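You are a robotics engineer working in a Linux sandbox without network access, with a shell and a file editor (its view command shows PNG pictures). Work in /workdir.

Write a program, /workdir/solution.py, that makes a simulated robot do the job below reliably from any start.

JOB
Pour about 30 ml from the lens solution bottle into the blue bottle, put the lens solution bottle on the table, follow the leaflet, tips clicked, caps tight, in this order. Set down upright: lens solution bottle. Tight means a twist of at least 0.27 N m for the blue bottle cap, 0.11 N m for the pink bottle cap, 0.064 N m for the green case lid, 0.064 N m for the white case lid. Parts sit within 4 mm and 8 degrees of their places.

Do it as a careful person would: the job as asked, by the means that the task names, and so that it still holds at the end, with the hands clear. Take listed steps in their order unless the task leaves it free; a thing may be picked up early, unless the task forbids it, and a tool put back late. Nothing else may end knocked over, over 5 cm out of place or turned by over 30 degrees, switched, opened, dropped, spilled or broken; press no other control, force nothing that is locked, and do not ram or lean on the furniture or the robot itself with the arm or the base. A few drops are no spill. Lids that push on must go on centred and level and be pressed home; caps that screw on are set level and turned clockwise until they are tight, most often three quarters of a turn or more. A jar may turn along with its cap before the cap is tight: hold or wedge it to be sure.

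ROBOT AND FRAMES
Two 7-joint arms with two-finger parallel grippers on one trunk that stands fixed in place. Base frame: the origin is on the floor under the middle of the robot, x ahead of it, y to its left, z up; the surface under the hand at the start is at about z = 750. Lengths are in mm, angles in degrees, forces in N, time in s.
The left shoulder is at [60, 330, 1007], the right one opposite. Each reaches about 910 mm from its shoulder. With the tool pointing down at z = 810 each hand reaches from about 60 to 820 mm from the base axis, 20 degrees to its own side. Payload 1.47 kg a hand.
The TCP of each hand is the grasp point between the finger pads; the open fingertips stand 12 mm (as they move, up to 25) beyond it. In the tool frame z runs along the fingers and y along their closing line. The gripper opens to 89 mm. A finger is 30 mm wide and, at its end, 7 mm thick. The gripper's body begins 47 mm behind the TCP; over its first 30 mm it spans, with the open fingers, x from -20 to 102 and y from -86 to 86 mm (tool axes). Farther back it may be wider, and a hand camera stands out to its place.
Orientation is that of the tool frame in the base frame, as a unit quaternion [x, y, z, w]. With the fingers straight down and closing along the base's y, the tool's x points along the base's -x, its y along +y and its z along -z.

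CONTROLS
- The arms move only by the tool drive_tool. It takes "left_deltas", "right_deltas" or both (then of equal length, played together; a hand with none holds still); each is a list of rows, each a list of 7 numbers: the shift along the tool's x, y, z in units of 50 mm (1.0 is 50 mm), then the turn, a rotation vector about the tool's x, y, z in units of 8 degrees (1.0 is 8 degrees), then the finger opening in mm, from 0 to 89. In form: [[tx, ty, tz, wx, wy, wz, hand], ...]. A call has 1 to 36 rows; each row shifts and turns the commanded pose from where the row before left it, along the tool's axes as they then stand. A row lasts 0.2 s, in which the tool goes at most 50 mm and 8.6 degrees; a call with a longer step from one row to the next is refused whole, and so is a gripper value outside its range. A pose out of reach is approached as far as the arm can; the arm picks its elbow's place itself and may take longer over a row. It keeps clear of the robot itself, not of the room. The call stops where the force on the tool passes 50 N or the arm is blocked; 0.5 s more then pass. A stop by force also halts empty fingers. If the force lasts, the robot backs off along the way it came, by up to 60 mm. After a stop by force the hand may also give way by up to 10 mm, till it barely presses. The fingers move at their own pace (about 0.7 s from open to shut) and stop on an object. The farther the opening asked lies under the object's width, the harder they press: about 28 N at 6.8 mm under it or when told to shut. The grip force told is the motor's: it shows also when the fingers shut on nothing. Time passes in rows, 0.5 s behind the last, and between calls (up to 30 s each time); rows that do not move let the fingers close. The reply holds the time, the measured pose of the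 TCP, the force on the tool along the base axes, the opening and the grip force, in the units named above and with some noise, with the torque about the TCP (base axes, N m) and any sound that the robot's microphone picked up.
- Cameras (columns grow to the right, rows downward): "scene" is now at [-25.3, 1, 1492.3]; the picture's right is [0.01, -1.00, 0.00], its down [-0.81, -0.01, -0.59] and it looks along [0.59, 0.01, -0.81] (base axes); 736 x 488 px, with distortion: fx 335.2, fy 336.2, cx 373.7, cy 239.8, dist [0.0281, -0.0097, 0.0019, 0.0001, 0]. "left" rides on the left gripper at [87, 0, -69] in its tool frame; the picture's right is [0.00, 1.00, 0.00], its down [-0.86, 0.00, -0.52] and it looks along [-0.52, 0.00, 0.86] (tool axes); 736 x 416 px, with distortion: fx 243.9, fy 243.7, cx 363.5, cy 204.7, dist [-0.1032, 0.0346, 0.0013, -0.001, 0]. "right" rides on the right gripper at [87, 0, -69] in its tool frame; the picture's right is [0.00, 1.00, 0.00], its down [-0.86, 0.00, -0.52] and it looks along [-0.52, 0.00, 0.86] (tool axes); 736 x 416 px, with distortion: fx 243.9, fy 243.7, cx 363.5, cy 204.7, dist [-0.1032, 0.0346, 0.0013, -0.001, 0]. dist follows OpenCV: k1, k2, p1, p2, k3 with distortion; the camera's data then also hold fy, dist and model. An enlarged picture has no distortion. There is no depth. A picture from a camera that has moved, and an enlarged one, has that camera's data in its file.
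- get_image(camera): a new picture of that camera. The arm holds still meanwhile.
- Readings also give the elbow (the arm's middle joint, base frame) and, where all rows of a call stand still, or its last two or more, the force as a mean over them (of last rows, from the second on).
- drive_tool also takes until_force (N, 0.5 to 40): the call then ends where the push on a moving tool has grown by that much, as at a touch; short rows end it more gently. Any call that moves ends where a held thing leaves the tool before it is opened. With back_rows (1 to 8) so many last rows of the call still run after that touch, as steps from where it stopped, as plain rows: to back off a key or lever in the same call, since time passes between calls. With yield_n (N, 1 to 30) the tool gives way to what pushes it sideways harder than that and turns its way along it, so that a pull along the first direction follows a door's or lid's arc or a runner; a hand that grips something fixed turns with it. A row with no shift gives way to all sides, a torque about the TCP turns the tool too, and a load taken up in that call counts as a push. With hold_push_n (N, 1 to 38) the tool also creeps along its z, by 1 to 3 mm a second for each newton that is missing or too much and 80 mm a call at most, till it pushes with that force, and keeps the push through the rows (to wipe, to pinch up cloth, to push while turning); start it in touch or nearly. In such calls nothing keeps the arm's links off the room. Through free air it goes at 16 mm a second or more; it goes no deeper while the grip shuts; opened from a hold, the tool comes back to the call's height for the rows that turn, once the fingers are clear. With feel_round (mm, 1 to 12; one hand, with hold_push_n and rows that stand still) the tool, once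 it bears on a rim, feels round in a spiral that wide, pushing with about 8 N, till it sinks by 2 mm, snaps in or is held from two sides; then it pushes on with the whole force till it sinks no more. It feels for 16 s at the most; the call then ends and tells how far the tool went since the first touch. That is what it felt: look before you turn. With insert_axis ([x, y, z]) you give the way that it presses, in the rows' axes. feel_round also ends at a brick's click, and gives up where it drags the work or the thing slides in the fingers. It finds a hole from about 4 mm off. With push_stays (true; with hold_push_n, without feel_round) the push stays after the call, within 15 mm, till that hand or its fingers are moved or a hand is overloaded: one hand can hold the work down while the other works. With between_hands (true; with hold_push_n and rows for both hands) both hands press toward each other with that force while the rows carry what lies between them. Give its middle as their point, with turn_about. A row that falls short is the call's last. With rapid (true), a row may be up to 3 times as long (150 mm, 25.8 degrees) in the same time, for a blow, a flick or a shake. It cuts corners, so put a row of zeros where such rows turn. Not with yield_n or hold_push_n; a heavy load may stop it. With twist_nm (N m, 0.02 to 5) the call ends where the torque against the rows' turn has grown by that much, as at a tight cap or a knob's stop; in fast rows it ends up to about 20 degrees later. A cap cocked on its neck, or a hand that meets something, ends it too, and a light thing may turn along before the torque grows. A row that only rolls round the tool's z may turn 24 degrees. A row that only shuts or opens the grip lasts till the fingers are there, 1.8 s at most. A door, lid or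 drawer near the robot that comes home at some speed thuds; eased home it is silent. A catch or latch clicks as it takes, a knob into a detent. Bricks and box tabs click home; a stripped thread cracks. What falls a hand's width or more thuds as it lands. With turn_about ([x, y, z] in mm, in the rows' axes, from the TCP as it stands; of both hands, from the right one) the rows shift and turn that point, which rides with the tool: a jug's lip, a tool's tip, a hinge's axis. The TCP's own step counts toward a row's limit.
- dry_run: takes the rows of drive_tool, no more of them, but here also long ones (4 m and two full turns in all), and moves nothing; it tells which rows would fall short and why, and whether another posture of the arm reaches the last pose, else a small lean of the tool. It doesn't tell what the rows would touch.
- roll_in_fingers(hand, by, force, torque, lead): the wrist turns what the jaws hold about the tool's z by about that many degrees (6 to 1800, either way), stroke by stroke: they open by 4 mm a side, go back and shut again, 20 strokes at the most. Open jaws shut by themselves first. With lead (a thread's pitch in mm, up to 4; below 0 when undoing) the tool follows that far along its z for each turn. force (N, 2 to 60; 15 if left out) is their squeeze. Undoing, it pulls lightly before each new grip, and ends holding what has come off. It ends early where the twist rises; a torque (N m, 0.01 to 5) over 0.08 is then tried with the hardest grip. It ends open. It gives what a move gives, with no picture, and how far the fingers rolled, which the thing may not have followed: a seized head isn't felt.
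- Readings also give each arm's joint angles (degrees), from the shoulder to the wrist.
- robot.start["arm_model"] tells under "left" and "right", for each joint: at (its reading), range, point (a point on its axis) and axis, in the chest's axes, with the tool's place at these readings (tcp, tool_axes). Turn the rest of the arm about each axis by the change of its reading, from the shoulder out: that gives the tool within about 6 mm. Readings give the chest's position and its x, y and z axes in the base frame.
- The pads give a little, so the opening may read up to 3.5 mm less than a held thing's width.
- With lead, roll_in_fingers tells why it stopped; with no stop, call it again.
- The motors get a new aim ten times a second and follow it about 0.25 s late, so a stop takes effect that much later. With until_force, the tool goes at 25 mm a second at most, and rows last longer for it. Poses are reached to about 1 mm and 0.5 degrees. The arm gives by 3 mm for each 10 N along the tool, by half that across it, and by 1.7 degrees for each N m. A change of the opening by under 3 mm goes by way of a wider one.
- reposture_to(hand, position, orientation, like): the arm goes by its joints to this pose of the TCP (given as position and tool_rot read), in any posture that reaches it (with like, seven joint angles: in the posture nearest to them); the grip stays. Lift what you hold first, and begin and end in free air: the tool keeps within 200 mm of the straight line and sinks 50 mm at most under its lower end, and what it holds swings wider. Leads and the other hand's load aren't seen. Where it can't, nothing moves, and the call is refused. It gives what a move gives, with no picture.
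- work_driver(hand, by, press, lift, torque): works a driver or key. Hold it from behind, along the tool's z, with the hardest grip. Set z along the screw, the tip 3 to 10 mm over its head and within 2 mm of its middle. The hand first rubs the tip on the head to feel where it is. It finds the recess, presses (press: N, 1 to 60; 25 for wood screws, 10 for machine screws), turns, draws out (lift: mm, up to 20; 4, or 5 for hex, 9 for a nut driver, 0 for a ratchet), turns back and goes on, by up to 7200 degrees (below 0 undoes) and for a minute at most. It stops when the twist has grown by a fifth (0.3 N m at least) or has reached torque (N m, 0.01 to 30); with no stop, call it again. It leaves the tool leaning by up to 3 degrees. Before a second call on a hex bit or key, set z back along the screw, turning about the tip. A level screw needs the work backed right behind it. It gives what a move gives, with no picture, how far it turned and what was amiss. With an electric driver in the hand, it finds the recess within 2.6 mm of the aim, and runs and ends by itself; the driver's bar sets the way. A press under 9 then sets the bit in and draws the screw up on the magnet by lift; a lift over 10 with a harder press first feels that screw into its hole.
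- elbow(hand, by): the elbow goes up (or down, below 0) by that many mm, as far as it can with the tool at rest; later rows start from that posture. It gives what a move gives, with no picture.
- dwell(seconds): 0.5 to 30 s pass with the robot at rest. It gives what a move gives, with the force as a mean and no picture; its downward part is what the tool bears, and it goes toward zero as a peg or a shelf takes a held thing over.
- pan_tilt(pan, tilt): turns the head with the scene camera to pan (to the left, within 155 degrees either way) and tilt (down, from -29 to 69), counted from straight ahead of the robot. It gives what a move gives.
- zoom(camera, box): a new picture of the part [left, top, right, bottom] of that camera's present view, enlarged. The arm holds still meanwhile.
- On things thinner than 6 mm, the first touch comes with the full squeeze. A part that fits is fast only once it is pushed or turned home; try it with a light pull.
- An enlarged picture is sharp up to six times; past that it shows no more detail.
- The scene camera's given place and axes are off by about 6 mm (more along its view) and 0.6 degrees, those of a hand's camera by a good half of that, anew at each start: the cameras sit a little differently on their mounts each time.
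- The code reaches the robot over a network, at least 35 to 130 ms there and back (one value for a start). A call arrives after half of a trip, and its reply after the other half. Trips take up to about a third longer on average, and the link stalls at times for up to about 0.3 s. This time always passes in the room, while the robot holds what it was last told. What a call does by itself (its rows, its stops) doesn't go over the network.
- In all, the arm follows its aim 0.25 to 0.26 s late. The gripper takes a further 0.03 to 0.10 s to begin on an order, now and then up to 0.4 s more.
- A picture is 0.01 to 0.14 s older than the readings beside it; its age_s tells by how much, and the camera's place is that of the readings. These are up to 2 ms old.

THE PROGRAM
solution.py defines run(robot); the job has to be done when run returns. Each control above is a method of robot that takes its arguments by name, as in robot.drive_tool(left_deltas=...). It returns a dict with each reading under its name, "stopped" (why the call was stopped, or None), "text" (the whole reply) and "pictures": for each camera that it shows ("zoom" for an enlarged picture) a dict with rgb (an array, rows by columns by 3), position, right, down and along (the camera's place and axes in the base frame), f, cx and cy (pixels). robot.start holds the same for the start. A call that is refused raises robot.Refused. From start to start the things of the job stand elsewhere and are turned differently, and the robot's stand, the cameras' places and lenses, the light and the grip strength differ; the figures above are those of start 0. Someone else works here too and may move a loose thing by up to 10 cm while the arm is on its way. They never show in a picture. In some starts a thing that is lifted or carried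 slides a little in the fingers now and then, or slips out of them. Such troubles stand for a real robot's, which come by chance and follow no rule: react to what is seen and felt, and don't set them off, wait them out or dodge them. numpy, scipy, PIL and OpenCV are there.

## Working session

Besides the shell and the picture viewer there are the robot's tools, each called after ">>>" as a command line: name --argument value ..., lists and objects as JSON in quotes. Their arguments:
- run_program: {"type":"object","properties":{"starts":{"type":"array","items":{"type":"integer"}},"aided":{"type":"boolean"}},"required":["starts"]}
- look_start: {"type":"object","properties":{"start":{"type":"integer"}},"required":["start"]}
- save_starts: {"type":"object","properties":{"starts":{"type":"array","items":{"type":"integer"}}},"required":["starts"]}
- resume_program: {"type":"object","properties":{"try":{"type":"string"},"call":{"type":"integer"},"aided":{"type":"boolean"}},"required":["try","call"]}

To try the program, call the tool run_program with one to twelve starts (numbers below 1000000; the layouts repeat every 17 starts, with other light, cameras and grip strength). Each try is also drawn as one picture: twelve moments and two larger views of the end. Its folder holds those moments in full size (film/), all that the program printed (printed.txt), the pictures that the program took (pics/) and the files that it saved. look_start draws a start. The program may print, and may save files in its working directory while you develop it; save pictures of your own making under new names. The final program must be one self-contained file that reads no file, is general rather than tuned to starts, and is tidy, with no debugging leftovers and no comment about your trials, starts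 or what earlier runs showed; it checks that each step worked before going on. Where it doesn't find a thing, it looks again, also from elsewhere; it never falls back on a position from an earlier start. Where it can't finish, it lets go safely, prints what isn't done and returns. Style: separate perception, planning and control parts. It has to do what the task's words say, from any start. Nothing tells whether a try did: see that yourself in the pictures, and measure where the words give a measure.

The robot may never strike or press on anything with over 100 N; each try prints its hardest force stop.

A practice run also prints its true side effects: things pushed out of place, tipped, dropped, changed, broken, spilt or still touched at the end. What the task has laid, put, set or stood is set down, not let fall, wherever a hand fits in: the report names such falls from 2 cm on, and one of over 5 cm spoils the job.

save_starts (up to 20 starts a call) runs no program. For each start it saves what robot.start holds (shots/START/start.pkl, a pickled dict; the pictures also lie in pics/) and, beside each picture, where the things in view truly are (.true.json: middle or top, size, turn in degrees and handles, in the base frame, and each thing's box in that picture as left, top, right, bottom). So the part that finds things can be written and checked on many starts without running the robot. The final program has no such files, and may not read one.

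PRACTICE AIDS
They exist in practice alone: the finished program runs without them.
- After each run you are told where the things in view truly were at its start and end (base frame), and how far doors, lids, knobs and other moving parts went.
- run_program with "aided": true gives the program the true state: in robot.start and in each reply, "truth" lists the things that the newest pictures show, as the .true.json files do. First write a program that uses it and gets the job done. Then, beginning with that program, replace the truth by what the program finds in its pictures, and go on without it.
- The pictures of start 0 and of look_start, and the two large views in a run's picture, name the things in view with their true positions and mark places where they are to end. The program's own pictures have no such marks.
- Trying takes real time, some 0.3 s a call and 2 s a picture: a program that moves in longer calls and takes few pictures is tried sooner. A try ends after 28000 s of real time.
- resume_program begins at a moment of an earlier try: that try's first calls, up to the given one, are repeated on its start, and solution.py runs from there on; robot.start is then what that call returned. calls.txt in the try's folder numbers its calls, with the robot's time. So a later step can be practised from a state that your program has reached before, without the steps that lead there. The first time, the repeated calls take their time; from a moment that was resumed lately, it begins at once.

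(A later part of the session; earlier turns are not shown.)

```bash
cd /workdir; cat src/c_steps.py
```

```text
# =============================================================================
# Planning: the poses for each kind of step
# =============================================================================

PARKED = {name: Pose(vec(250, 560 * side, 1150), 0.0) for name, side in SIDE.items()}
PARKED_JOINTS = vec(-50, -32, 0, 116, 0, 96, -50)
SIDE_GRIP = (70,)
ANY_GRIP = (0, -12, 12, -22, 22)


@dataclass(frozen=True)
class Grip:
    """Where on its axis a part is held, the opening before, during and after the hold, and the point on the pads.

    That point lies inset from the fingertips' end, and aside from their middle, away from the camera.
    """
    height: float
    approach: float
    held: float
    release: float
    inset: float = 0.0
    aside: float = 0.0


GRIPS = {BOTTLE: Grip(34, 48, 34.8, 44), TIP: Grip(12, 28, 10.5, 22), CAP: Grip(14, 45, 31.8, 39),
         LID: Grip(5, 42, 30.7, 35), CASE: Grip(10, 75, 62.8, 70), LENS_BOTTLE: Grip(72, OPEN, 65.2, OPEN, 13.5)}
FALLEN_GRIPS = {BOTTLE: Grip(40, 52, 34.8, 44, 7, 0), TIP: Grip(8.4, 38, 23, 32, 4.5, 10),
                CAP: Grip(20, 48, 31.8, 39, 5, 3), LID: Grip(6.5, 44, 30.7, 37, 4, 8)}
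UPTURNED_LID_GRIP = Grip(3, 44, 30.7, 37, 3.5, 2)


def grip_for(thing):
    if thing.shape is LID and thing.upturned:
        return UPTURNED_LID_GRIP
    return (FALLEN_GRIPS if thing.fallen else GRIPS)[thing.shape]


def grasp_pose(thing, heading, tilt=0.0):
    """A fallen part is gripped with its top toward the camera, so that tilting the hand stands it up."""
    grip = grip_for(thing)
    if thing.fallen and not thing.upturned:
        heading = wrap(azimuth(thing.R[:, 2]), heading)
    if not thing.shape.round:
        heading = thing.yaw + 90 + 180 * round((heading - thing.yaw - 90) / 180)
    height = grip.height + (0.0 if grip.inset else abs(tilt) / 6)
    return pose_with(vec(-grip.aside, 0, finger_reach(grip.held) - grip.inset), thing.at(height * UP), heading, tilt)


def before_grasp(thing, pose):
    if thing.shape is LENS_BOTTLE:
        return pose.backed(75)
    return pose.raised(thing.shape.height - grip_for(thing).height + 35)


def headings_for(thing):
    if thing.fallen and not thing.upturned:
        return (azimuth(thing.R[:, 2]),)
    return range(0, 360, 10) if thing.shape.round else (thing.yaw - 90, thing.yaw + 90)


def righting_tilts(thing):
    """Tilts for gripping a fallen part, first those that leave the hand most room to turn it upright."""
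    grip, angles = grip_for(thing), np.radians(np.arange(max(55 - thing.lean, -30), 12, 3))
    corner = (15 + grip.aside * np.sign(-angles)) * np.abs(np.sin(angles)) + grip.inset * np.cos(angles)
    room = thing.at(grip.height * UP)[2] - thing.lowest - 2.0
    return np.degrees(angles[corner <= max(room, corner.min())])


def upright_tilt(load):
    """The hand's tilt at which the held part is upright."""
    return wrap(math.degrees(math.atan2(load.R[0, 2], -load.R[2, 2])), 90.0)


def pose_holding(load, target, heading, lean=0.0):
    """The pose in which a held part stands at a target, upright or leaning on an edge."""
    tilt = upright_tilt(load) - lean
    if not load.shape.round:
        heading = wrap(target.yaw - azimuth(Pose(load.p, 0.0, tilt).R @ load.R[:, 0]), heading)
    pose = pose_with(load.p, target.p, heading, tilt)
    return pose.raised(target.p[2] - load.carried(pose.p, pose.R).lowest) if lean else pose


def carrying_height(stance, world):
    """The lowest height of the TCP at which a load passes over the loose parts, even if it slides in the fingers."""
    tops = [thing.top[2] for thing in world.others("lens bottle", *world.seated)] + [world.things["caddy"].top[2]]
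    clearance = {LENS_BOTTLE: 45, BOTTLE: 28}.get(stance.load.shape, 16)
    return stance.pose.p[2] - stance.load.carried(stance.pose.p, stance.pose.R).lowest + max(tops) + clearance


def pick_courses(stance, thing, room, tilts):
    """Ways to take a part; each ends with the part lifted."""
    grip, tilts = grip_for(thing), righting_tilts(thing) if thing.fallen else tilts
    poses = [grasp_pose(thing, heading, tilt) for heading in headings_for(thing) for tilt in tilts]
    across = max(0.0, -SIDE[stance.chain.name] * thing.p[1]) / 300
    options = [(across + abs(pose.tilt - tilts[0]) / (3 if thing.fallen else 10), [before_grasp(thing, pose), pose])
               for pose in poses]
    for course in courses(replace(stance, width=grip.approach), options, room):
        pose = course.end.pose
        holding = replace(course.end, width=grip.held, load=thing.seen_from(pose.p, pose.R))
        lifted = list(holding.along([pose.raised(30)], 30.0, 8.0))[-1]
        if lifted:
            yield replace(course, end=lifted)


def release_width(stance):
    return max(GRIPS[stance.load.shape].release, stance.width + 8 * (stance.load.shape is TIP))


def put_course(stance, target, depth, room):
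    """A way to bring the held part over a target, to lower it there and to let go.

    A part that was gripped lying is left leaning by as much as the hand cannot tilt so near the table.
    """
    load, options = stance.load, []
    leans = [0.0] if load.shape is LENS_BOTTLE else {max(upright_tilt(load) - most, 0.0) for most in range(48, 76, 4)}
    for heading, lean in itertools.product(range(0, 360, 10) if load.shape.round else [0], leans):
        pose = pose_holding(load, target, heading, lean)
        options.append((lean / 3, [pose.raised(depth + 50), pose.raised(depth), pose]))
    return best_course(stance, options, room, carrying_height(stance, room.world), load=None, width=release_width(stance))


def likely_opening(misses, play):
    """The offset at which a seat's opening most likely lies, given those at which a part has met its rim."""
    grid = square_grid(4.5, 0.5)
    chances = np.exp(-np.sum(grid ** 2, axis=1) / 4.2)
    for miss in misses:
        chances *= np.where(np.linalg.norm((grid - miss / play)[:, :2], axis=1) < 1.0, 0.15, 1.0)
    return play * grid[np.argmax((distance.cdist(grid, grid) < 1.17) @ chances)]


def transfer(stances, thing, targets, depth, world, tilts=(0,)):
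    """The best way for one arm to take a part to the first of some targets that can be reached: (pick, target)."""
    rooms = {name: Room(world, other_arm(stances, name), [thing.name]) for name in stances}
    picks = [pick for name, stance in stances.items()
             for pick in itertools.islice(pick_courses(stance, thing, rooms[name], tilts), 1 if thing.shape.round else 2)]
    for target in targets if picks else ():
        found = [(pick, put_course(pick.end, target, depth, rooms[pick.end.chain.name])) for pick in picks]
        found = [(pick.cost + put.cost, pick) for pick, put in found if put]
        if found:
            return min(found, key=lambda entry: entry[0])[1], target
    return None, None


def other_arm(stances, name):
    return next(stance for key, stance in stances.items() if key != name)


def standing_places(thing, world, near, room=None, count=12):
    """The part standing on free spots, well apart, near a wished place."""
    on_board, chosen = thing.shape is not LENS_BOTTLE, []
    for spot in free_spots(world, near, room or thing.shape.radius + 18, on_board, thing.name):
        if len(chosen) < count and all(flat_distance(spot, other) > 30 for other in chosen):
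            chosen.append(spot)
    yaws = [0.0] if thing.shape.round else [world.things["caddy"].yaw + turn for turn in (0, 90, 180)]
    return [Thing.named(thing.name, spot, rot_z(yaw)) for spot in chosen for yaw in yaws]


def resting_places(thing, world):
    """Where to put down a held part: the lens bottle on the bare table, anything else on the board close by."""
    if thing.shape is LENS_BOTTLE:
        return standing_places(thing, world, world.board.at(vec(230, 410, 0)))
    return standing_places(thing, world, thing.p, thing.shape.radius + 30) + standing_places(thing, world, thing.p)


# ----- Caps and lids

def holding_pose(bottle, heading, tilt):
    return pose_with(vec(0, 0, 14), bottle.at(46 * UP), heading, tilt)


def turning_pose(thing, heading):
    return grasp_pose(thing, heading).raised(2.0 if thing.shape is CAP else 0.0)


def turning_course(stance, thing, room, spans):
    """A way to a cap or lid and the widest clockwise stroke for which there is room."""
    options = []
    for span, heading in itertools.product(spans, range(0, 360, 6 if min(spans) > 30 else 3)):
        start = turning_pose(thing, heading)
        stroke = [start.turned(-angle) for angle in np.linspace(0, span, 2 + span // 25)]
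        options.append((120 / span, [before_grasp(thing, start), *stroke]))
    return best_course(stance, options, room, width=GRIPS[thing.shape].release + 1)


def capping_courses(stances, cap, bottle, world):
    """A way for one arm to hold the bottle from the side and for the other to turn its cap: (hold, turn)."""
    found = []
    for name, stance in stances.items():
        turner = other_arm(stances, name)
        if not turning_course(turner, cap, Room(world, stance, [cap.name]), [36]):
            continue
        poses = [holding_pose(bottle, heading, tilt) for heading in range(0, 360, 8) for tilt in (70, 76, 82)]
        options = [(abs(pose.tilt - 76) / 20 + abs(wrap(pose.heading + 90 * SIDE[name])) / 120, [pose.backed(55), pose])
                   for pose in poses]
        holds = courses(replace(stance, width=48), options, Room(world, turner, [bottle.name, cap.name]))
        for hold in itertools.islice(holds, 12):
            turn = turning_course(turner, cap, Room(world, replace(hold.end, width=35), [cap.name]), [36, 60, 90])
            found += [(hold.cost + turn.cost, hold, turn)] if turn else []
            if len(found) % 3 == 0 and turn:
                break
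    return min(found, key=lambda entry: entry[0])[1:] if found else (None, None)


def lid_course(stances, lid, world):
    found = [turning_course(stance, lid, Room(world, other_arm(stances, name), [lid.name]), [12, 18, 24, 36])
             for name, stance in stances.items()]
    return min(filter(None, found), key=lambda course: course.cost, default=None)


# ----- Pouring

LIP_PATH = ((0, -70, 200), (45, -20, 80), (62, -4, 35), (70, -1, 17), (76, -1, 7.5), (79, -1, 6), (81, -2.5, 6))


def pouring_pose(load, mouth, heading, lean):
    """The pose in which the held bottle leans by so much, its lip on LIP_PATH: (lean, past the mouth, over it)."""
    leans, past, over = np.transpose(LIP_PATH)
    place = mouth + np.interp(lean, leans, past) * bearing(heading) + np.interp(lean, leans, over) * UP
    lip = load.top + 11.0 * np.cross(load.R[:, 2], (0, 1, 0))
    return pose_with(lip, place, heading, upright_tilt(load) - lean)


def in_sight(pose, point, width, obstacles):
    """Whether the hand's camera has a clear view, so wide, of a point."""
    columns = np.array([column for thing in obstacles for column in thing.columns])
    sight = np.linspace(point, pose.p + pose.R @ CAMERA_PLACE, 30)
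    near = distance.cdist(sight[:, :2], columns[:, :2]) < columns[:, 2] + width / 2
    return not np.any(near & (sight[:, 2:] < columns[:, 3] + 4))


def watching_course(stance, bottle, heading, world, room):
    """A way to a pose from which the level in the bottle and the lip over it can be seen."""
    options = []
    for side, angle, length in itertools.product((-1, 1), range(40, 131, 10), (220, 260, 300)):
        pose = pose_looking_at(bottle.at(50 * UP), length, heading + side * angle, CAMERA_TILT - 62)
        if in_sight(pose, bottle.at(22 * UP), 40, world.others(bottle.name, "lens bottle")):
            options.append((abs(angle - 85) / 40 + (length - 220) / 100, [pose]))
    return best_course(replace(stance, width=OPEN), options, room)


def pouring_courses(stance, watcher, bottle, world):
    """A way for the hand with the lens bottle to pour and for the other to watch: (pour, watch)."""
    options = [(0, [pouring_pose(stance.load, bottle.top, heading, lean) for lean in (0, 22, 45, 62, 70, 76, 88)])
               for heading in range(0, 360, 10)]
    room, found, watcher = Room(world, watcher, ["lens bottle"]), [], watcher.second_to_move()
    for pour in itertools.islice(courses(stance, options, room, carrying_height(stance, world)), 10):
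        watch = watching_course(watcher, bottle, pour.end.pose.heading, world, Room(world, pour.end, ["lens bottle"]))
        if watch and walk(pour.end, pour.poses[::-1], Room(world, watch.end, ["lens bottle"]), 0.5):
            found.append((pour.cost + watch.cost, pour, watch))
        if len(found) == 3:
            break
    return min(found, key=lambda entry: entry[0])[1:] if found else (None, None)


def pouring_places(pick, stances, world):
    """Where the blue bottle could be filled: where it stands, if that will do, and free spots on the board."""
    bottle, watcher = world.things["blue bottle"], other_arm(stances, pick.end.chain.name)
    for place in [bottle, *standing_places(bottle, world, vec(450, 120, 0), count=20)]:
        if pouring_courses(pick.end, watcher, place, replace(world, things={**world.things, bottle.name: place}))[0]:
            yield place


# ----- Looking

def survey_poses(name, attempt):
    """Views from above, from the hand's own side across the table; they differ from one attempt to the next."""
    offset = 45 * min(attempt, 1) * bearing(137 * attempt)
    return [pose_looking_at(vec(x, SIDE[name] * y, 780) + offset, 400, 0.0) for x, y in ((400, 420), (470, 150), (380, -130))]


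def calibration_options(name, caddy):
    """For each of several very different views of the caddy, the poses that come near it."""
    ahead = azimuth(caddy.p - SHOULDER[name])
    for turn, tilt in ((-90, 5), (-35, 50), (0, 20), (35, 50), (90, 5)):
        yield [(abs(aside) / 20 + abs(lean) / 10 + (length - 270) / 60,
                [pose_looking_at(caddy.top, length, ahead + turn + aside, tilt + lean)])
               for aside in (-40, -20, 0, 20, 40) for lean in (-10, 0, 15) for length in (270, 330)]


def viewing_course(stances, thing, world, headings=range(0, 360, 30)):
    """A way for one of the hands to a clear view of a part."""
    taller = [other for other in world.others(thing.name) if other.top[2] > thing.top[2] + 9]
    length = 150 + max(thing.shape.height, 1.5 * thing.shape.radius)
    poses = [pose_looking_at(thing.middle, length, heading, 0.0) for heading in headings]
    options = [(0 if not taller or in_sight(pose, thing.middle, 2 * thing.shape.radius, taller) else 2, [pose])
               for pose in poses]
    found = [best_course(stance, options, Room(world, other_arm(stances, name))) for name, stance in stances.items()]
    return min(filter(None, found), key=lambda course: course.cost, default=None)
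```

```bash
cd /workdir; cat src/d_arm.py src/e_handling.py
```

```text
# =============================================================================
# Control: one arm
# =============================================================================

class Setback(Exception):
    """A step did not work out; the caller may look again and repeat it."""


class Arm:
    """Drives one arm along poses and keeps track of what it has been told."""

    MAX_ROWS = 36

    def __init__(self, robot, name):
        self.robot, self.name = robot, name
        self.read(robot.start)
        self.opening = min(OPEN, self.width)
        roll = SIDE[name] * robot.start[name + "_joint angles"][6]
        self.aim = self.measured(azimuth(self.p - SHOULDER[name]) + roll)
        self.told_p, self.told_R, self.doubt = self.p, self.R, 0.5

    def read(self, reply):
        prefix = self.name + "_"
        self.reply = reply
        self.p = np.array(reply[prefix + "position"], float)
        self.R = Rotation.from_quat(reply[prefix + "tool_rot"]).as_matrix()
        self.width, self.joints = reply[prefix + "width"], vec(*reply[prefix + "joint angles"])
        self.force = np.array(reply.get(prefix + "mean force", reply[prefix + "wrist_force"]), float)
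        self.moment = np.array(reply[prefix + "moment"], float)

    def measured(self, heading_near):
        heading = wrap(azimuth(self.R[:, 1]) + 90.0, heading_near)
        tilt = math.degrees(math.atan2(self.R[:, 2] @ bearing(heading), -self.R[2, 2]))
        return Pose(self.p, heading, tilt)

    def rows(self, path, speed, turn, opening, ease=True):
        """The rows that lead along a path of poses, gently at each leg's ends."""
        rows, last, p, R = [], self.aim, self.told_p, self.told_R
        last = replace(last, p=p)
        for goal in path:
            spin = abs(goal.heading - last.heading) + abs(goal.tilt - last.tilt)
            spin += np.linalg.norm(turn_between(R, last.R))
            count = math.ceil(max(np.linalg.norm(goal.p - last.p) / speed, spin / turn, goal is path[-1]))
            shares = np.ones(count)
            if ease and count > 1:
                shares = np.concatenate([[0.35], np.ones(count - 1), [0.5, 0.15]])
            for share in np.cumsum(shares) / shares.sum():
                pose = last.toward(goal, share)
                rows.append([*(R.T @ (pose.p - p) / 50), *(turn_between(R, pose.R) / 8), opening])
                p, R = pose.p, pose.R
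            last = goal
        return [[float(value) for value in row] for row in rows]

    def shortfall(self, path):
        """Why the arm could not follow this path, or None if it can."""
        rows = self.rows(path, 150.0, 30.0, self.opening, ease=False)
        if len(rows) > self.MAX_ROWS:
            rows = self.rows(path, 400.0, 80.0, self.opening, ease=False)
        text = self.robot.dry_run(**{self.name + "_deltas": rows})["text"]
        return None if "every row is in reach" in text else text

    def drive(self, rows, **options):
        """Plays rows; tells whether all of them ran."""
        for first in range(0, len(rows), self.MAX_ROWS):
            self.read(self.robot.drive_tool(**{self.name + "_deltas": rows[first:first + self.MAX_ROWS]}, **options))
            if self.reply["stopped"] or "out of reach" in self.reply["text"]:
                self.forget_aim()
                return False
        return True

    def complaint(self):
        short = [line for line in self.reply["text"].splitlines() if "out of reach" in line]
        return self.reply["stopped"] or " ".join(short)

    def forget_aim(self):
        self.aim = self.measured(self.aim.heading)
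        self.told_p, self.told_R, self.doubt = self.p, self.R, 4.0

    def follow(self, path, speed=40.0, turn=7.5, opening=None, ease=True, **options):
        """Moves along a path; tells whether it got to the end."""
        if opening is not None:
            self.opening = opening
        rows = self.rows(path, speed, turn, self.opening, ease)
        self.aim = path[-1]
        self.told_p, self.told_R = self.aim.p, self.aim.R
        if not self.drive(rows, **options):
            return False
        if np.linalg.norm(self.force) < 5.0:
            self.learn_aim(0.3 + (50 * np.linalg.norm(rows[-1][:3]) / 6) ** 2)
        return True

    def learn_aim(self, noise):
        """In free air the tool scatters about the commanded pose, which shows where that is."""
        gain = self.doubt / (self.doubt + noise)
        self.told_p = self.told_p + gain * (self.p - self.told_p)
        self.told_R = self.told_R @ rot_about(gain * turn_between(self.told_R, self.R))
        self.doubt = (1 - gain) * self.doubt + 0.02

    def move(self, *path, **options):
        if not self.follow(list(path), **options):
            raise Setback(f"the {self.name} arm was held up: {self.complaint()}")

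    def settle(self, pose, within=0.4, tries=6):
        """Repeats small corrections, as the joints stick and slip, till the tool is at the pose."""
        for attempt in range(tries):
            error = pose.p - self.p
            if np.linalg.norm(error[:2]) < within and abs(error[2]) < 1.0:
                return
            self.move(pose.shifted(np.clip(0.6 * error, -0.6, 0.6) * (attempt > 0)), speed=3.0)

    def touch(self, goal, force, speed=1.0):
        """Moves slowly toward a pose; tells whether something was met on the way."""
        start = self.aim
        if self.follow([goal], speed=speed, ease=False, until_force=force):
            return False
        if not self.reply["stopped"]:
            raise Setback(f"the {self.name} arm cannot reach")
        line = unit(goal.p - start.p)
        self.aim = replace(goal, p=start.p + line * (line @ (self.p - start.p)))
        self.told_p, self.told_R, self.doubt = self.aim.p, self.aim.R, 0.3
        return True

    def hold_still(self, count=3, **options):
        return self.drive([[0.0] * 6 + [float(self.opening)]] * count, **options)

    def grip(self, opening):
        self.opening = opening
        self.hold_still(2)
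        return self.width


class Hand(Arm):
    """An arm with its camera and with the part that it holds (load, in the tool frame)."""

    def __init__(self, robot, name):
        super().__init__(robot, name)
        self.chain, self.camera = Chain(robot.start, name), Camera()
        self.first_view, self.first_p, self.first_R = View(robot.start["pictures"][name], self.camera), self.p, self.R
        self.load, self.load_width, self.load_look = None, 0.0, None
        self.at_rest = True

    @property
    def stance(self):
        return Stance(self.chain, self.aim, self.joints, min(self.width, OPEN), self.load, self.shortfall)

    @property
    def held(self):
        return self.load.carried(self.p, self.R)

    def drive(self, rows, **options):
        done, self.at_rest = super().drive(rows, **options), False
        if self.load and (self.width < self.load_width - 5 or "left the tool" in self.reply["text"]):
            raise Setback(self.note_slip())
        return done

    def note_slip(self):
        """Finds out whether a part that slipped has gone, or whether the fingers have caught it by its narrow top."""
        load, self.load = self.load, None
        if self.grip(0.0) < 3.0:
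            return f"the {load.name} slipped out of the fingers"
        slide = (grip_for(load.carried(self.p, self.R)).height + 6 - load.shape.height) * self.R[2]
        self.load, self.load_width = load.moved(slide), self.width
        self.load_look = self.load_look and self.load_look.moved(slide)
        return f"the {load.name} slipped and is held by its top"

    def rest(self):
        if not self.at_rest:
            self.read(self.robot.dwell(seconds=0.5))
            self.at_rest = True

    def view_of(self, picture):
        """The camera is placed by the tool's readings, so that what it sees suits the arm."""
        turn = self.R @ self.first_R.T
        place = dict(zip(("right", "down", "along"), self.first_view.given_axes @ turn.T),
                     position=self.p + turn @ (self.first_view.given_eye - self.first_p))
        centres, radii = hand_spheres(round(min(self.width, OPEN)))
        return View({**picture, **place}, self.camera, (self.p + centres @ self.R.T, radii))

    def glance(self):
        self.rest()
        return self.view_of(self.robot.get_image(camera=self.name)["pictures"][self.name])

    def look(self, point, radius):
        """An enlarged picture of what lies round a point."""
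        self.rest()
        as_at_first = self.first_p + self.first_R @ self.R.T @ (point - self.p)
        centre, half = self.first_view.project(as_at_first), radius / self.first_view.pixel_size(as_at_first)
        box = np.clip([centre - half * vec(1.3, 1), centre + half * vec(1.3, 1)], 0, self.first_view.rgb.shape[1::-1])
        if np.min(box[1] - box[0]) < 12:
            raise Setback(f"the {self.name} camera cannot see the place")
        return self.view_of(self.robot.zoom(camera=self.name, box=box.ravel().tolist())["pictures"]["zoom"])

    def travel(self, path, **options):
        """A longer move, checked with the robot beforehand and slower with a bottle in the hand.

        A slanted hand comes down beside things that may have been moved meanwhile, so it does that by touch.
        """
        reason = self.shortfall(path)
        if reason:
            raise Setback(reason)
        if self.load and self.load.shape in (BOTTLE, LENS_BOTTLE):
            options.update(speed=24.0, turn=6.0)
        *way, goal = path
        if abs(goal.tilt) < 25 or way[-1].p[2] < goal.p[2] + 10:
            self.move(*path, **options)
            return
        self.move(*way, **options)
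        if self.touch(goal, 6.0, speed=5.0):
            self.move(way[-1], speed=10.0)
            raise Setback(f"the {self.name} hand met something on its way down")

    def untwist(self):
        """Takes the arm from free air to its parking pose in its usual posture, if the robot finds a way."""
        if np.abs(self.joints - PARKED_JOINTS).max() < 10:
            return
        pose = PARKED[self.name]
        try:
            self.read(self.robot.reposture_to(hand=self.name, position=pose.p.tolist(), like=PARKED_JOINTS.tolist(),
                                              orientation=Rotation.from_matrix(pose.R).as_quat().tolist()))
        except self.robot.Refused:
            return
        self.aim, self.at_rest = pose, False
        self.told_p, self.told_R, self.doubt = pose.p, pose.R, 2.0
        if self.reply["stopped"]:
            self.forget_aim()
            raise Setback(f"the {self.name} arm was held up: {self.complaint()}")


# =============================================================================
# Control: looking, taking and putting down with two hands
# =============================================================================

class Handling:
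    """The two hands, what they know of the world, and the moves that all steps are made of."""

    def __init__(self, robot):
        self.robot = robot
        self.hands = {name: Hand(robot, name) for name in SIDE}
        self.world = None

    def other(self, hand):
        return next(other for other in self.hands.values() if other is not hand)

    def stances(self):
        return {name: hand.stance for name, hand in self.hands.items()}

    def room(self, hand, *ignored):
        return Room(self.world, self.other(hand).stance, ignored)

    def thing(self, name):
        if name not in self.world.things:
            raise Setback(f"the {name} was not found")
        return self.world.things[name]

    # ----- Moving

    def start_course(self, course):
        """Takes the course's hand to its first working pose."""
        if course is None:
            raise Setback("no arm has a clear way")
        hand = self.hands[course.end.chain.name]
        hand.travel(course.path, opening=None if hand.load else course.width)
        return hand

    def go(self, hand, pose, *ignored):
        lowest = carrying_height(hand.stance, self.world) if hand.load else TRAVEL_HEIGHT
        self.start_course(best_course(hand.stance, [(0, [pose])], self.room(hand, *ignored), lowest))

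    def check_way(self, hand, path, *ignored):
        if not walk(hand.stance, path, self.room(hand, *ignored), 0.5):
            raise Setback(f"there is no room for the {hand.name} hand")

    def park(self, hand):
        """Takes an empty hand out of the way; where no straight path will do, it rises and goes by its joints."""
        if flat_distance(hand.p, PARKED[hand.name].p) > 20:
            course = best_course(hand.stance, [(0, [PARKED[hand.name]])], self.room(hand))
            if course:
                hand.move(*course.path)
            else:
                hand.follow([hand.stance.within_reach(hand.aim.at_height(max(hand.p[2], 1100.0)))], speed=20.0)
        hand.untwist()
        if hand.opening != OPEN:
            hand.grip(OPEN)

    def park_empty_hands(self):
        for hand in sorted(self.hands.values(), key=lambda hand: -hand.p[2]):
            if not hand.load:
                self.park(hand)

    # ----- Looking

    def survey(self, attempt):
        """Looks over the whole table and finds the parts that are neither held nor seated."""
        views = []
        for hand in self.hands.values():
            own = [hand.glance().without([hand.held])] if hand.load else []
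            for pose in () if hand.load else survey_poses(hand.name, attempt):
                course = best_course(hand.stance, [(0, [pose])], self.room(hand), pose.p[2])
                if course:
                    own.append(self.start_course(course).glance())
            for view in own:
                view.hide_spheres(*self.other(hand).stance.spheres())
            if not self.world:
                hand.camera.board_colour = board_colour(own)
            if not hand.load:
                self.park(hand)
            views += own
        world = self.world or find_workplace(views)
        if world.board.match < 0.2:
            raise Setback("the work board was not found")
        held = [hand.load.name for hand in self.hands.values() if hand.load]
        find_parts([name for name in PARTS if name not in (*held, *world.seated)], views, world)
        if not self.world:
            world.clutter = find_clutter(world)
        self.world = world

    def calibrate_camera(self, hand):
        caddy, views = self.thing("caddy"), []
        for options in calibration_options(hand.name, caddy):
            course = best_course(hand.stance, options, self.room(hand))
            if course:
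                views.append(unobstructed(self.start_course(course).look(caddy.top, 95), caddy, self.world.others()))
        self.park(hand)
        camera = copy.copy(hand.camera)
        caddy = calibrate(hand.camera, views, caddy) if len(views) > 2 else replace(caddy, match=0.0)
        if caddy.match < 0.5 or min(refine(caddy, [view], reach=1.0).match for view in views) < 0.4:
            hand.camera.shift, hand.camera.twist = camera.shift, camera.twist
            self.world.doubt("caddy")
            raise Setback("the views of the caddy do not agree")
        self.world.update(caddy)

    def view_of_part(self, hand, thing, reach):
        view = hand.look(thing.middle, max(1.2 * thing.shape.radius, 0.55 * thing.shape.height) + reach + 5)
        view.hide_spheres(*self.other(hand).stance.spheres())
        held = [hand.held for hand in self.hands.values() if hand.load]
        return unobstructed(view, thing, self.world.others(thing.name, *(part.name for part in thing.cargo)) + held)

    def accept(self, found):
        if found.match < (0.35 if found.cargo or found.shape in (BOTTLE, LENS_BOTTLE) else 0.55):
            self.world.doubt(found.name)
            raise Setback(f"the {found.name} is not where it was")
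        return self.world.update(found)

    def locate(self, hand, name, reach):
        """Takes a close look at a part where it was last seen."""
        thing = self.thing(name)
        if not hand.load:
            thing = replace(thing, cargo=self.world.model(name).cargo)
        view = self.view_of_part(hand, thing, reach)
        if thing.shape is CASE and hand.load and hand.load.shape is LID:
            return self.accept(locate_by_cup(thing, hand.load.paint, view, reach))
        if thing.shape.rests and name not in self.world.seated and reach > 4:
            return self.accept(locate_loose(thing, [view], reach, self.world))
        return self.accept(locate(thing, [view], reach))

    def examine(self, name):
        """Finds how a fallen part rests. That takes several views: in one, it can pass for its mirror image."""
        thing, views = self.thing(name), []
        for side in (0, 110, 250):
            hand = self.start_course(viewing_course(self.stances(), thing, self.world, range(side - 30, side + 31, 15)))
            views.append(self.view_of_part(hand, thing, 15))
            self.park(hand)
        return self.accept(max(fits_by_rest(thing, views, 15, self.world), key=lambda fit: fit.match))

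    def inspect(self, name):
        """Sends a hand to take a close look at a part."""
        hand = self.start_course(viewing_course(self.stances(), self.thing(name), self.world))
        found = self.locate(hand, name, 12 if name == "caddy" else 6)
        self.park(hand)
        return found

    def view_of_load(self, hand):
        held = hand.held
        return hand.look(held.middle - 4 * UP, max(held.shape.radius, 0.5 * held.shape.height) + 16)

    def check_load(self, hand):
        """Looks at the held part and notes how it has slid in the fingers; tells whether that could be made out."""
        if hand.load.shape is LENS_BOTTLE:
            view = hand.glance()
            seen = track_glass(hand.held, view, hand.R).seen_from(hand.p, hand.R)
            if seen.match > 0.5 and np.any(np.abs(seen.top - hand.load.top) > (1.6, 9.0, 3.0)):
                hand.load = seen
            return seen.match > 0.5
        view, before = self.view_of_load(hand), hand.load_look
        seen = slid_down(before.carried(hand.p, hand.R), view).seen_from(hand.p, hand.R)
        slide, swivel = seen.middle - before.middle, before.R @ turn_between(before.R, seen.R)
        clear = seen.match > (0.5 if seen.shape is BOTTLE else 0.6) * before.match
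        if clear and max(np.linalg.norm(slide), np.linalg.norm(swivel)) > 1.0:
            hand.load, hand.load_look = hand.load.moved(slide, swivel), before.moved(slide, swivel)
        return clear

    def require_firm_hold(self, hand):
        if not self.check_load(hand) and self.world.attempt < 4:
            raise Setback(f"the {hand.load.name} has shifted in the fingers")

    # ----- Taking and putting down

    def take(self, course, name):
        """Picks up a part along a planned course; returns the hand."""
        hand, expected = self.start_course(course), self.thing(name)
        heading, tilt = course.end.pose.heading, course.end.pose.tilt
        thing = self.locate(hand, name, 18)
        if abs(thing.lean - expected.lean) > 20:
            raise Setback(f"the {name} does not rest as it seemed to")
        pose = grasp_pose(thing, heading, tilt)
        before = hand.stance.within_reach(before_grasp(thing, pose))
        self.check_way(hand, [before, pose], name)
        hand.move(before, speed=15.0)
        try:
            if hand.touch(pose, 6.0, speed=5.0):
                raise Setback(f"the fingers met something at the {name}")
            if thing.shape is not LENS_BOTTLE and not thing.fallen:
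                thing = self.locate(hand, name, 4)
            pose = grasp_pose(thing, heading, tilt)
            hand.settle(pose, within=0.7)
            self.close_on(hand, thing)
        except Setback:
            hand.move(before, speed=10.0)
            raise
        load = thing.seen_from(hand.p, hand.R)
        hand.load, hand.load_width = load.moved(-load.at(grip_for(thing).height * UP) * (0, 1, 0)), hand.width
        del self.world.things[name]
        if thing.shape is not LENS_BOTTLE:
            view = self.view_of_load(hand)
            hand.load_look = as_first_held(hand.held, view).seen_from(hand.p, hand.R)
        hand.move(pose.raised(30), speed=8.0)
        return hand

    def close_on(self, hand, thing):
        opening = hand.opening
        if abs(hand.grip(0.0) - grip_for(thing).held) > 3.0:
            hand.grip(opening)
            raise Setback(f"the fingers did not close on the {thing.name}")

    def let_go(self, hand, thing):
        """Opens the fingers and draws them clear of the part, which now stands as given."""
        width = release_width(hand.stance)
        hand.load = None
        self.world.update(thing)
        hand.grip(width)
        hand.move(hand.stance.within_reach(before_grasp(thing, hand.aim)), speed=10.0)

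    def put_down(self, hand, targets):
        """Stands the held part on the first of some free places that the hand can reach."""
        self.check_load(hand)
        for target in targets:
            course = put_course(hand.stance, target, 0.0, self.room(hand))
            if course:
                break
        else:
            raise Setback(f"there is no place for the {hand.load.name}")
        self.start_course(course)
        if not hand.touch(course.poses[-1].raised(-25), 3.0, speed=3.0):
            hand.move(course.poses[0], speed=8.0)
            raise Setback(f"the {target.name} did not meet the table")
        highest = target.p[2] + 5 + 5 * min(self.world.attempt, 2)
        if hand.held.lowest > highest and self.check_load(hand) and hand.held.lowest > highest:
            hand.move(course.poses[0], speed=8.0)
            raise Setback(f"something is in the way under the {target.name}")
        reach = 8 + min(hand.held.lean, 14)
        self.let_go(hand, replace(target, p=at_height(hand.held.middle, target.p[2]), match=1.0))
        self.locate(hand, target.name, reach)

    def move_part(self, name, targets, tilts=ANY_GRIP):
        course, target = transfer(self.stances(), self.thing(name), targets, 0.0, self.world, tilts)
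        hand = self.take(course, name)
        self.put_down(hand, [target, *targets])
        self.park(hand)

    def stand_up(self, name):
        """Stands a fallen part on its foot; what the hand cannot turn in one go takes another round."""
        for _ in range(4):
            if not (self.thing(name).fallen and self.examine(name).fallen):
                return
            self.move_part(name, resting_places(self.thing(name), self.world))
        raise Setback(f"the {name} does not stay upright")
```

```bash
cd /workdir; cat src/f_pouring.py src/g_assembly.py src/h_job.py
```

```text
# =============================================================================
# Control: pouring
# =============================================================================

DOSE, ENOUGH, AFTER_RUN = 30.0, 26.5, 4.5
NEWTONS_PER_ML, ML_PER_DEGREE = 0.00981, 12.0


class Pouring(Handling):
    """Fills the blue bottle with one hand while the other hand's camera watches the level."""

    filled = 0.0

    def fill(self):
        if self.filled >= ENOUGH:
            return
        hand = self.take_lens_bottle()
        watcher = self.other(hand)
        pour, watch = pouring_courses(hand.stance, watcher.stance, self.thing("blue bottle"), self.world)
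        self.start_course(pour)
        self.go(watcher, watch.poses[0])
        try:
            for lean in (45, 62, 70):
                self.locate(watcher, "blue bottle", 10)
                self.require_firm_hold(hand)
                self.lean_to(hand, lean)
            self.dose(hand, watcher)
        finally:
            if hand.load:
                self.lean_to(hand, 0)
        self.park(watcher)

    def take_lens_bottle(self):
        """Takes the lens bottle, after moving the blue bottle if the arms have no room to pour where it stands."""
        self.stand_up("blue bottle")
        for _ in range(3):
            lens, bottle = self.thing("lens bottle"), self.thing("blue bottle")
            pick, _ = transfer(self.stances(), lens, resting_places(lens, self.world), 0.0, self.world, SIDE_GRIP)
            places = pouring_places(pick, self.stances(), self.world) if pick else iter(())
            first = next(places, None)
            if first is bottle:
                return self.take(pick, lens.name)
            if first:
                self.move_part(bottle.name, [first, *itertools.islice(places, 2)])
        raise Setback("there is no way to pour")

    def lean_to(self, hand, lean, speed=15.0, turn=3.0, ease=True):
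        """Leans the lens bottle, keeping its lip on the way to the blue bottle's mouth."""
        now = upright_tilt(hand.load) - hand.aim.tilt
        between = [knot for knot in (22, 45, 62, 70, 76) if min(now, lean) + 2 < knot < max(now, lean) - 2]
        path = [pouring_pose(hand.load, self.thing("blue bottle").top, hand.aim.heading, knot)
                for knot in (*sorted(between, reverse=bool(lean < now)), lean)]
        if abs(lean - now) > 10:
            self.check_way(hand, path)
        hand.move(*path, speed=speed, turn=turn, ease=ease)

    def weigh(self, hand):
        return -np.mean([self.robot.dwell(seconds=10)[hand.name + "_mean force"][2] for _ in range(6)])

    def dose(self, hand, watcher):
        """Pours by the level that is seen. The weight lost checks it, and a limit to the lean backs it up."""
        bottle, weight, before = self.thing("blue bottle"), self.weigh(hand), self.filled
        onset = 79.5 - (weight - 3.0) / NEWTONS_PER_ML / ML_PER_DEGREE
        lean, limit = onset - 4.0, onset + 2.5 + (DOSE - before) / ML_PER_DEGREE
        self.require_firm_hold(hand)
        self.lean_to(hand, lean, speed=3.0, turn=1.0)

        def wall():
            return far_wall(watcher.look(bottle.at(45 * UP), 48), bottle)

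        empty = wall()
        for _ in range(5):
            stop_at = max(DOSE - AFTER_RUN, (DOSE + self.filled) / 2)
            try:
                while self.filled < stop_at and lean < limit:
                    lean += 0.25 if self.filled < 18 else 0.12
                    self.lean_to(hand, lean, ease=False)
                    self.filled = np.clip(volume_risen_to(empty, wall()), self.filled - 2, self.filled + 10).clip(0)
            finally:
                if hand.load:
                    self.lean_to(hand, lean - 8, turn=4.0, ease=False)
            weighed = before + (weight - self.weigh(hand)) / NEWTONS_PER_ML
            seen = max(before, np.median([volume_risen_to(empty, wall()) for _ in range(3)]))
            self.filled = seen if abs(seen - weighed) < 10 else weighed
            if self.filled >= ENOUGH:
                print(f"The blue bottle holds {seen:.0f} ml by its level and {weighed:.0f} ml by weight.")
                return
            lean, limit = lean - 0.5, lean + (DOSE - self.filled) / ML_PER_DEGREE
            self.lean_to(hand, lean, speed=3.0, turn=1.0)
        raise Setback("the blue bottle does not fill")

    def stand_lens_bottle(self):
        """Puts the lens bottle on the table, or makes sure that it stands there."""
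        hand = next((hand for hand in self.hands.values() if hand.load), None)
        if hand:
            self.put_down(hand, resting_places(hand.held, self.world))
            self.park(hand)
        elif self.world.inside_board(self.inspect("lens bottle").p) > -LENS_BOTTLE.radius:
            self.move_part("lens bottle", resting_places(self.thing("lens bottle"), self.world), SIDE_GRIP)


# =============================================================================
# Control: the steps of the leaflet
# =============================================================================

TIGHT = {"blue cap": 0.27, "pink cap": 0.11, "green lid": 0.064, "white lid": 0.064}
THREAD_PITCH = 3.0
THREAD_LENGTH = {CAP: 4.0, LID: 3.0}


def is_tight(name, twists):
    """One twist far above what is asked will do, or several that are clearly above it."""
    return twists[-1] > 1.3 * TIGHT[name] + 0.07 or sum(twist > 1.15 * TIGHT[name] + 0.035 for twist in twists) >= 5


class Assembly(Handling):
    """Seats the parts in the caddy and screws the caps and lids tight."""

    tightened = frozenset()

    def fetch(self, name):
        """Takes a part in a hand that can bring it to its seat, if need be by way of the board's middle."""
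        for _ in range(2):
            self.stand_up(name)
            thing, seat = self.thing(name), self.world.in_its_seat(name)
            course, _ = transfer(self.stances(), thing, [seat], SEATS[name].depth, self.world)
            if course:
                return self.take(course, name)
            self.move_part(name, standing_places(thing, self.world, vec(400, 0, 0)))
        raise Setback(f"no arm can bring the {name} to its place")

    def seat(self, name):
        if name in self.world.seated:
            self.confirm_seated(name)
            return
        seat, hand = SEATS[name], self.fetch(name)
        self.start_course(put_course(hand.stance, self.world.in_its_seat(name), seat.depth, self.room(hand)))
        self.locate(hand, seat.base, 12 if seat.base == "caddy" else 6)
        self.require_firm_hold(hand)
        target = self.world.in_its_seat(name)
        self.insert(hand, target)
        self.let_go(hand, target)
        self.world.note_seated(name)
        self.check_seated(self.locate(hand, name, 4))
        self.park(hand)

    def check_seated(self, thing):
        if flat_distance(thing.p, self.world.in_its_seat(thing.name).p) > 4.0:
            raise Setback(f"the {thing.name} sits off its place")

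    def confirm_seated(self, name):
        """A second look at a part that seemed to be amiss; if it really is, it counts as loose again."""
        try:
            self.inspect(name)
        except Setback:
            if self.world.things[name].match == 0.0:
                self.world.note_seated(name, False)
            raise

    def insert(self, hand, target):
        """Lowers the part by touch till it is home; where it catches on a rim, tries again a little to the side."""
        seat, misses = SEATS[target.name], []
        for _ in range(seat.tries):
            pose = pose_holding(hand.load, target, hand.aim.heading).shifted(likely_opening(misses, seat.play))
            entry = pose.raised(seat.depth + 2.5)
            if not hand.touch(entry.raised(2), 4.0, speed=4.0):
                hand.settle(entry)
                if not (target.shape is BOTTLE and hand.touch(entry.raised(-8), 3.0, speed=0.8)):
                    hand.touch(pose.raised(-4 - 0.8 * seat.push), seat.push, speed=1.5)
            if target.shape is TIP and "snap" in hand.reply["text"]:
                print(f"The {target.name} has clicked.")
                return
            if hand.held.p[2] > target.p[2] + 2.0:
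                self.check_load(hand)
            if -3.0 < hand.held.p[2] - target.p[2] < 2.0:
                return
            if hand.held.p[2] < target.p[2]:
                break
            misses.append(hand.held.p - target.p)
            hand.move(hand.aim.at_height(max(entry.p[2], hand.p[2]) + 3), speed=5.0)
        hand.move(hand.aim.at_height(entry.p[2] + 30), speed=8.0)
        raise Setback(f"the {target.name} does not go in")

    def tighten_cap(self, name):
        cap, bottle = self.thing(name), self.thing(name.replace("cap", "bottle"))
        hold, turn = capping_courses(self.stances(), cap, bottle, self.world)
        holder = self.start_course(hold)
        shift = (self.locate(holder, name, 8).p - bottle.p) * (1, 1, 0)
        before, pose = (pose.shifted(shift) for pose in hold.poses)
        holder.move(before, speed=10.0)
        try:
            if holder.touch(pose, 6.0, speed=4.0):
                raise Setback(f"the fingers met something at the {bottle.name}")
            holder.settle(pose, within=0.6)
            self.close_on(holder, bottle)
            self.screw(name, turn)
        finally:
            holder.grip(hold.width)
            holder.move(before, speed=10.0)
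        self.park_empty_hands()

    def tighten_lid(self, name):
        """The caddy holds the case; the push on the lid keeps the caddy from turning, or nearly so."""
        if name not in self.tightened:
            self.screw(name, lid_course(self.stances(), self.thing(name), self.world))
            self.park_empty_hands()
        self.inspect("caddy")

    def screw(self, name, course):
        """Turns a cap or lid clockwise, stroke by stroke, till it is well past the twist that counts as tight."""
        hand = self.start_course(course)
        thing, before = self.locate(hand, name, 6), hand.aim
        start, span = turning_pose(thing, course.poses[1].heading), course.poses[1].heading - course.poses[-1].heading
        twists, turned, midway = [0.0], 0.0, start.turned(-span / 2)
        try:
            hand.move(midway.at_height(before.p[2] - 20), speed=10.0)
            if hand.touch(midway, 6.0, speed=3.0):
                raise Setback(f"the fingers met something at the {name}")
            hand.settle(midway)
            while not is_tight(name, twists):
                if turned > 900:
                    raise Setback(f"the {name} does not get tight")
                hand.move(start, ease=False)
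                self.close_on(hand, thing)
                self.stroke(hand, name, start.turned(-span).raised(-2.5), twists)
                turned += start.heading - hand.aim.heading
                hand.grip(course.width)
            self.tightened |= {name}
            print(f"The {name} is tight at {max(twists):.2f} N m, after {turned:.0f} degrees.")
        finally:
            lowest = self.world.in_its_seat(name).p[2] - THREAD_LENGTH[thing.shape]
            self.world.update(replace(thing, p=at_height(thing.p, max(thing.p[2] - THREAD_PITCH * turned / 360, lowest))))
            hand.grip(course.width)
            hand.move(hand.aim.at_height(before.p[2]), speed=10.0)
        self.locate(hand, name, 8)

    def stroke(self, hand, name, end, twists):
        """One clockwise stroke under a light push, in small steps once the thread bites; notes the twists."""
        pushed, deeper = hand.aim.at_height(end.p[2]), 0.0
        if twists[-1] < 0.05:
            hand.follow([pushed, end], turn=3.0, ease=False, twist_nm=0.08)
            twists.append(self.twist(hand))
        else:
            hand.move(pushed, ease=False)
        while not is_tight(name, twists) and hand.aim.heading > end.heading + 1:
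            deeper = min(deeper + 0.7 * (hand.force[2] < 5.0), 2.8)
            hand.move(replace(end.raised(-deeper), heading=max(hand.aim.heading - 2.5, end.heading)), ease=False)
            twists.append(self.twist(hand))

    def twist(self, hand):
        readings = [hand.moment[2]]
        while np.mean(readings) > 0.04 and len(readings) < 3:
            hand.hold_still(1)
            readings.append(hand.moment[2])
        return np.mean(readings)


# =============================================================================
# Control: the whole job
# =============================================================================

class Job(Pouring, Assembly):
    """Runs the steps in their order; after a setback it looks over the table again and repeats the step."""

    ATTEMPTS = 8

    def steps(self):
        def each(words, action, *names):
            return [(words.format(name), functools.partial(action, name)) for name in names]

        return [
            ("find the parts", self.get_ready),
            ("pour 30 ml into the blue bottle", self.fill),
            ("stand the lens bottle on the table", self.stand_lens_bottle),
            *each("seat the {}", self.seat, "blue bottle", "pink bottle", "blue tip", "pink tip", "blue cap", "pink cap"),
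            *each("tighten the {}", self.tighten_cap, "blue cap", "pink cap"),
            *each("seat the {}", self.seat, "case", "green lid"),
            *each("tighten the {}", self.tighten_lid, "green lid"),
            *each("seat the {}", self.seat, "white lid"),
            *each("tighten the {}", self.tighten_lid, "white lid"),
            ("check the finished set", self.check_result),
        ]

    def carry_out(self):
        steps = self.steps()
        try:
            while steps and self.achieve(*steps[0]):
                del steps[0]
        finally:
            self.achieve("clear the hands", self.clear_hands)
        print("Not done: " + "; ".join(words for words, _ in steps) if steps else "The job is done.")

    def achieve(self, words, action):
        for attempt in range(self.ATTEMPTS):
            try:
                if self.world:
                    self.world.attempt = attempt
                if attempt:
                    self.park_empty_hands()
                    self.survey(attempt)
                    self.clear_hands()
                action()
                return True
            except (Setback, self.robot.Refused) as setback:
                print(f"Could not {words} at attempt {attempt + 1}: {setback}")
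        return False

    def clear_hands(self):
        self.park_empty_hands()
        for hand in self.hands.values():
            if hand.load:
                self.put_down(hand, resting_places(hand.held, self.world))
                self.park(hand)

    def get_ready(self):
        """Finds the parts, and how the cameras sit; a part that stays unseen is looked for again when its turn comes."""
        if not self.world:
            for hand in self.hands.values():
                hand.untwist()
            self.survey(0)
        for name in PARTS if self.world.attempt < 2 else ():
            self.thing(name)
        for hand in self.hands.values():
            if not hand.camera.shift.any():
                self.calibrate_camera(hand)

    def check_result(self):
        for name in ("lens bottle", *TIGHT):
            self.inspect(name)


def run(robot):
    Job(robot).carry_out()
```

```bash
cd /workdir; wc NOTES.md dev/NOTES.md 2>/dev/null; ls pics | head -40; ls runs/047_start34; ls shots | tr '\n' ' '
```

```text
  41  878 5510 NOTES.md
  41  878 5510 total
a.png
b.png
c.png
m0.png
m1.png
m2.png
t.png
t2.png
calls.txt
film
film.png
log.txt
pics
printed.txt
solution.py
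v001.pk
v002.pk
v003.pk
v004.pk
v005.pk
v006.pk
v007.pk
v008.pk
v009.pk
v010.pk
v011.pk
v012.pk
v013.pk
v014.pk
v015.pk
v016.pk
v017.pk
v018.pk
v019.pk
v020.pk
v021.pk
v022.pk
v023.pk
v024.pk
v025.pk
v026.pk
v027.pk
v028.pk
v029.pk
v030.pk
v031.pk
v032.pk
v033.pk
v034.pk
v035.pk
v036.pk
v037.pk
v038.pk
v039.pk
v040.pk
v041.pk
v042.pk
v043.pk
v044.pk
v045.pk
v046.pk
v047.pk
v048.pk
v049.pk
v050.pk
v051.pk
v052.pk
v053.pk
v054.pk
v055.pk
v056.pk
v057.pk
v058.pk
v059.pk
v060.pk
v061.pk
v062.pk
v063.pk
v064.pk
v065.pk
v066.pk
v067.pk
v068.pk
v069.pk
v070.pk
v071.pk
v072.pk
v073.pk
v074.pk
v075.pk
v076.pk
v077.pk
v078.pk
v079.pk
v080.pk
v081.pk
v082.pk
v083.pk
v084.pk
v085.pk
v086.pk
v087.pk
v088.pk
v089.pk
v090.pk
v091.pk
v092.pk
v093.pk
v094.pk
v095.pk
v096.pk
v097.pk
v098.pk
v099.pk
v100.pk
v101.pk
v102.pk
v103.pk
v104.pk
v105.pk
v106.pk
v107.pk
v108.pk
v109.pk
v110.pk
v111.pk
v112.pk
v113.pk
v114.pk
v115.pk
v116.pk
v117.pk
v118.pk
v119.pk
v120.pk
v121.pk
v122.pk
v123.pk
v124.pk
v125.pk
v126.pk
v127.pk
v128.pk
v129.pk
v130.pk
v131.pk
v132.pk
0 1 10 11 12 13 14 15 16 17 18 19 2 20 21 22 23 24 25 26 27 28 29 3 30 31 32 33 4 5 6 7 8 9 
```

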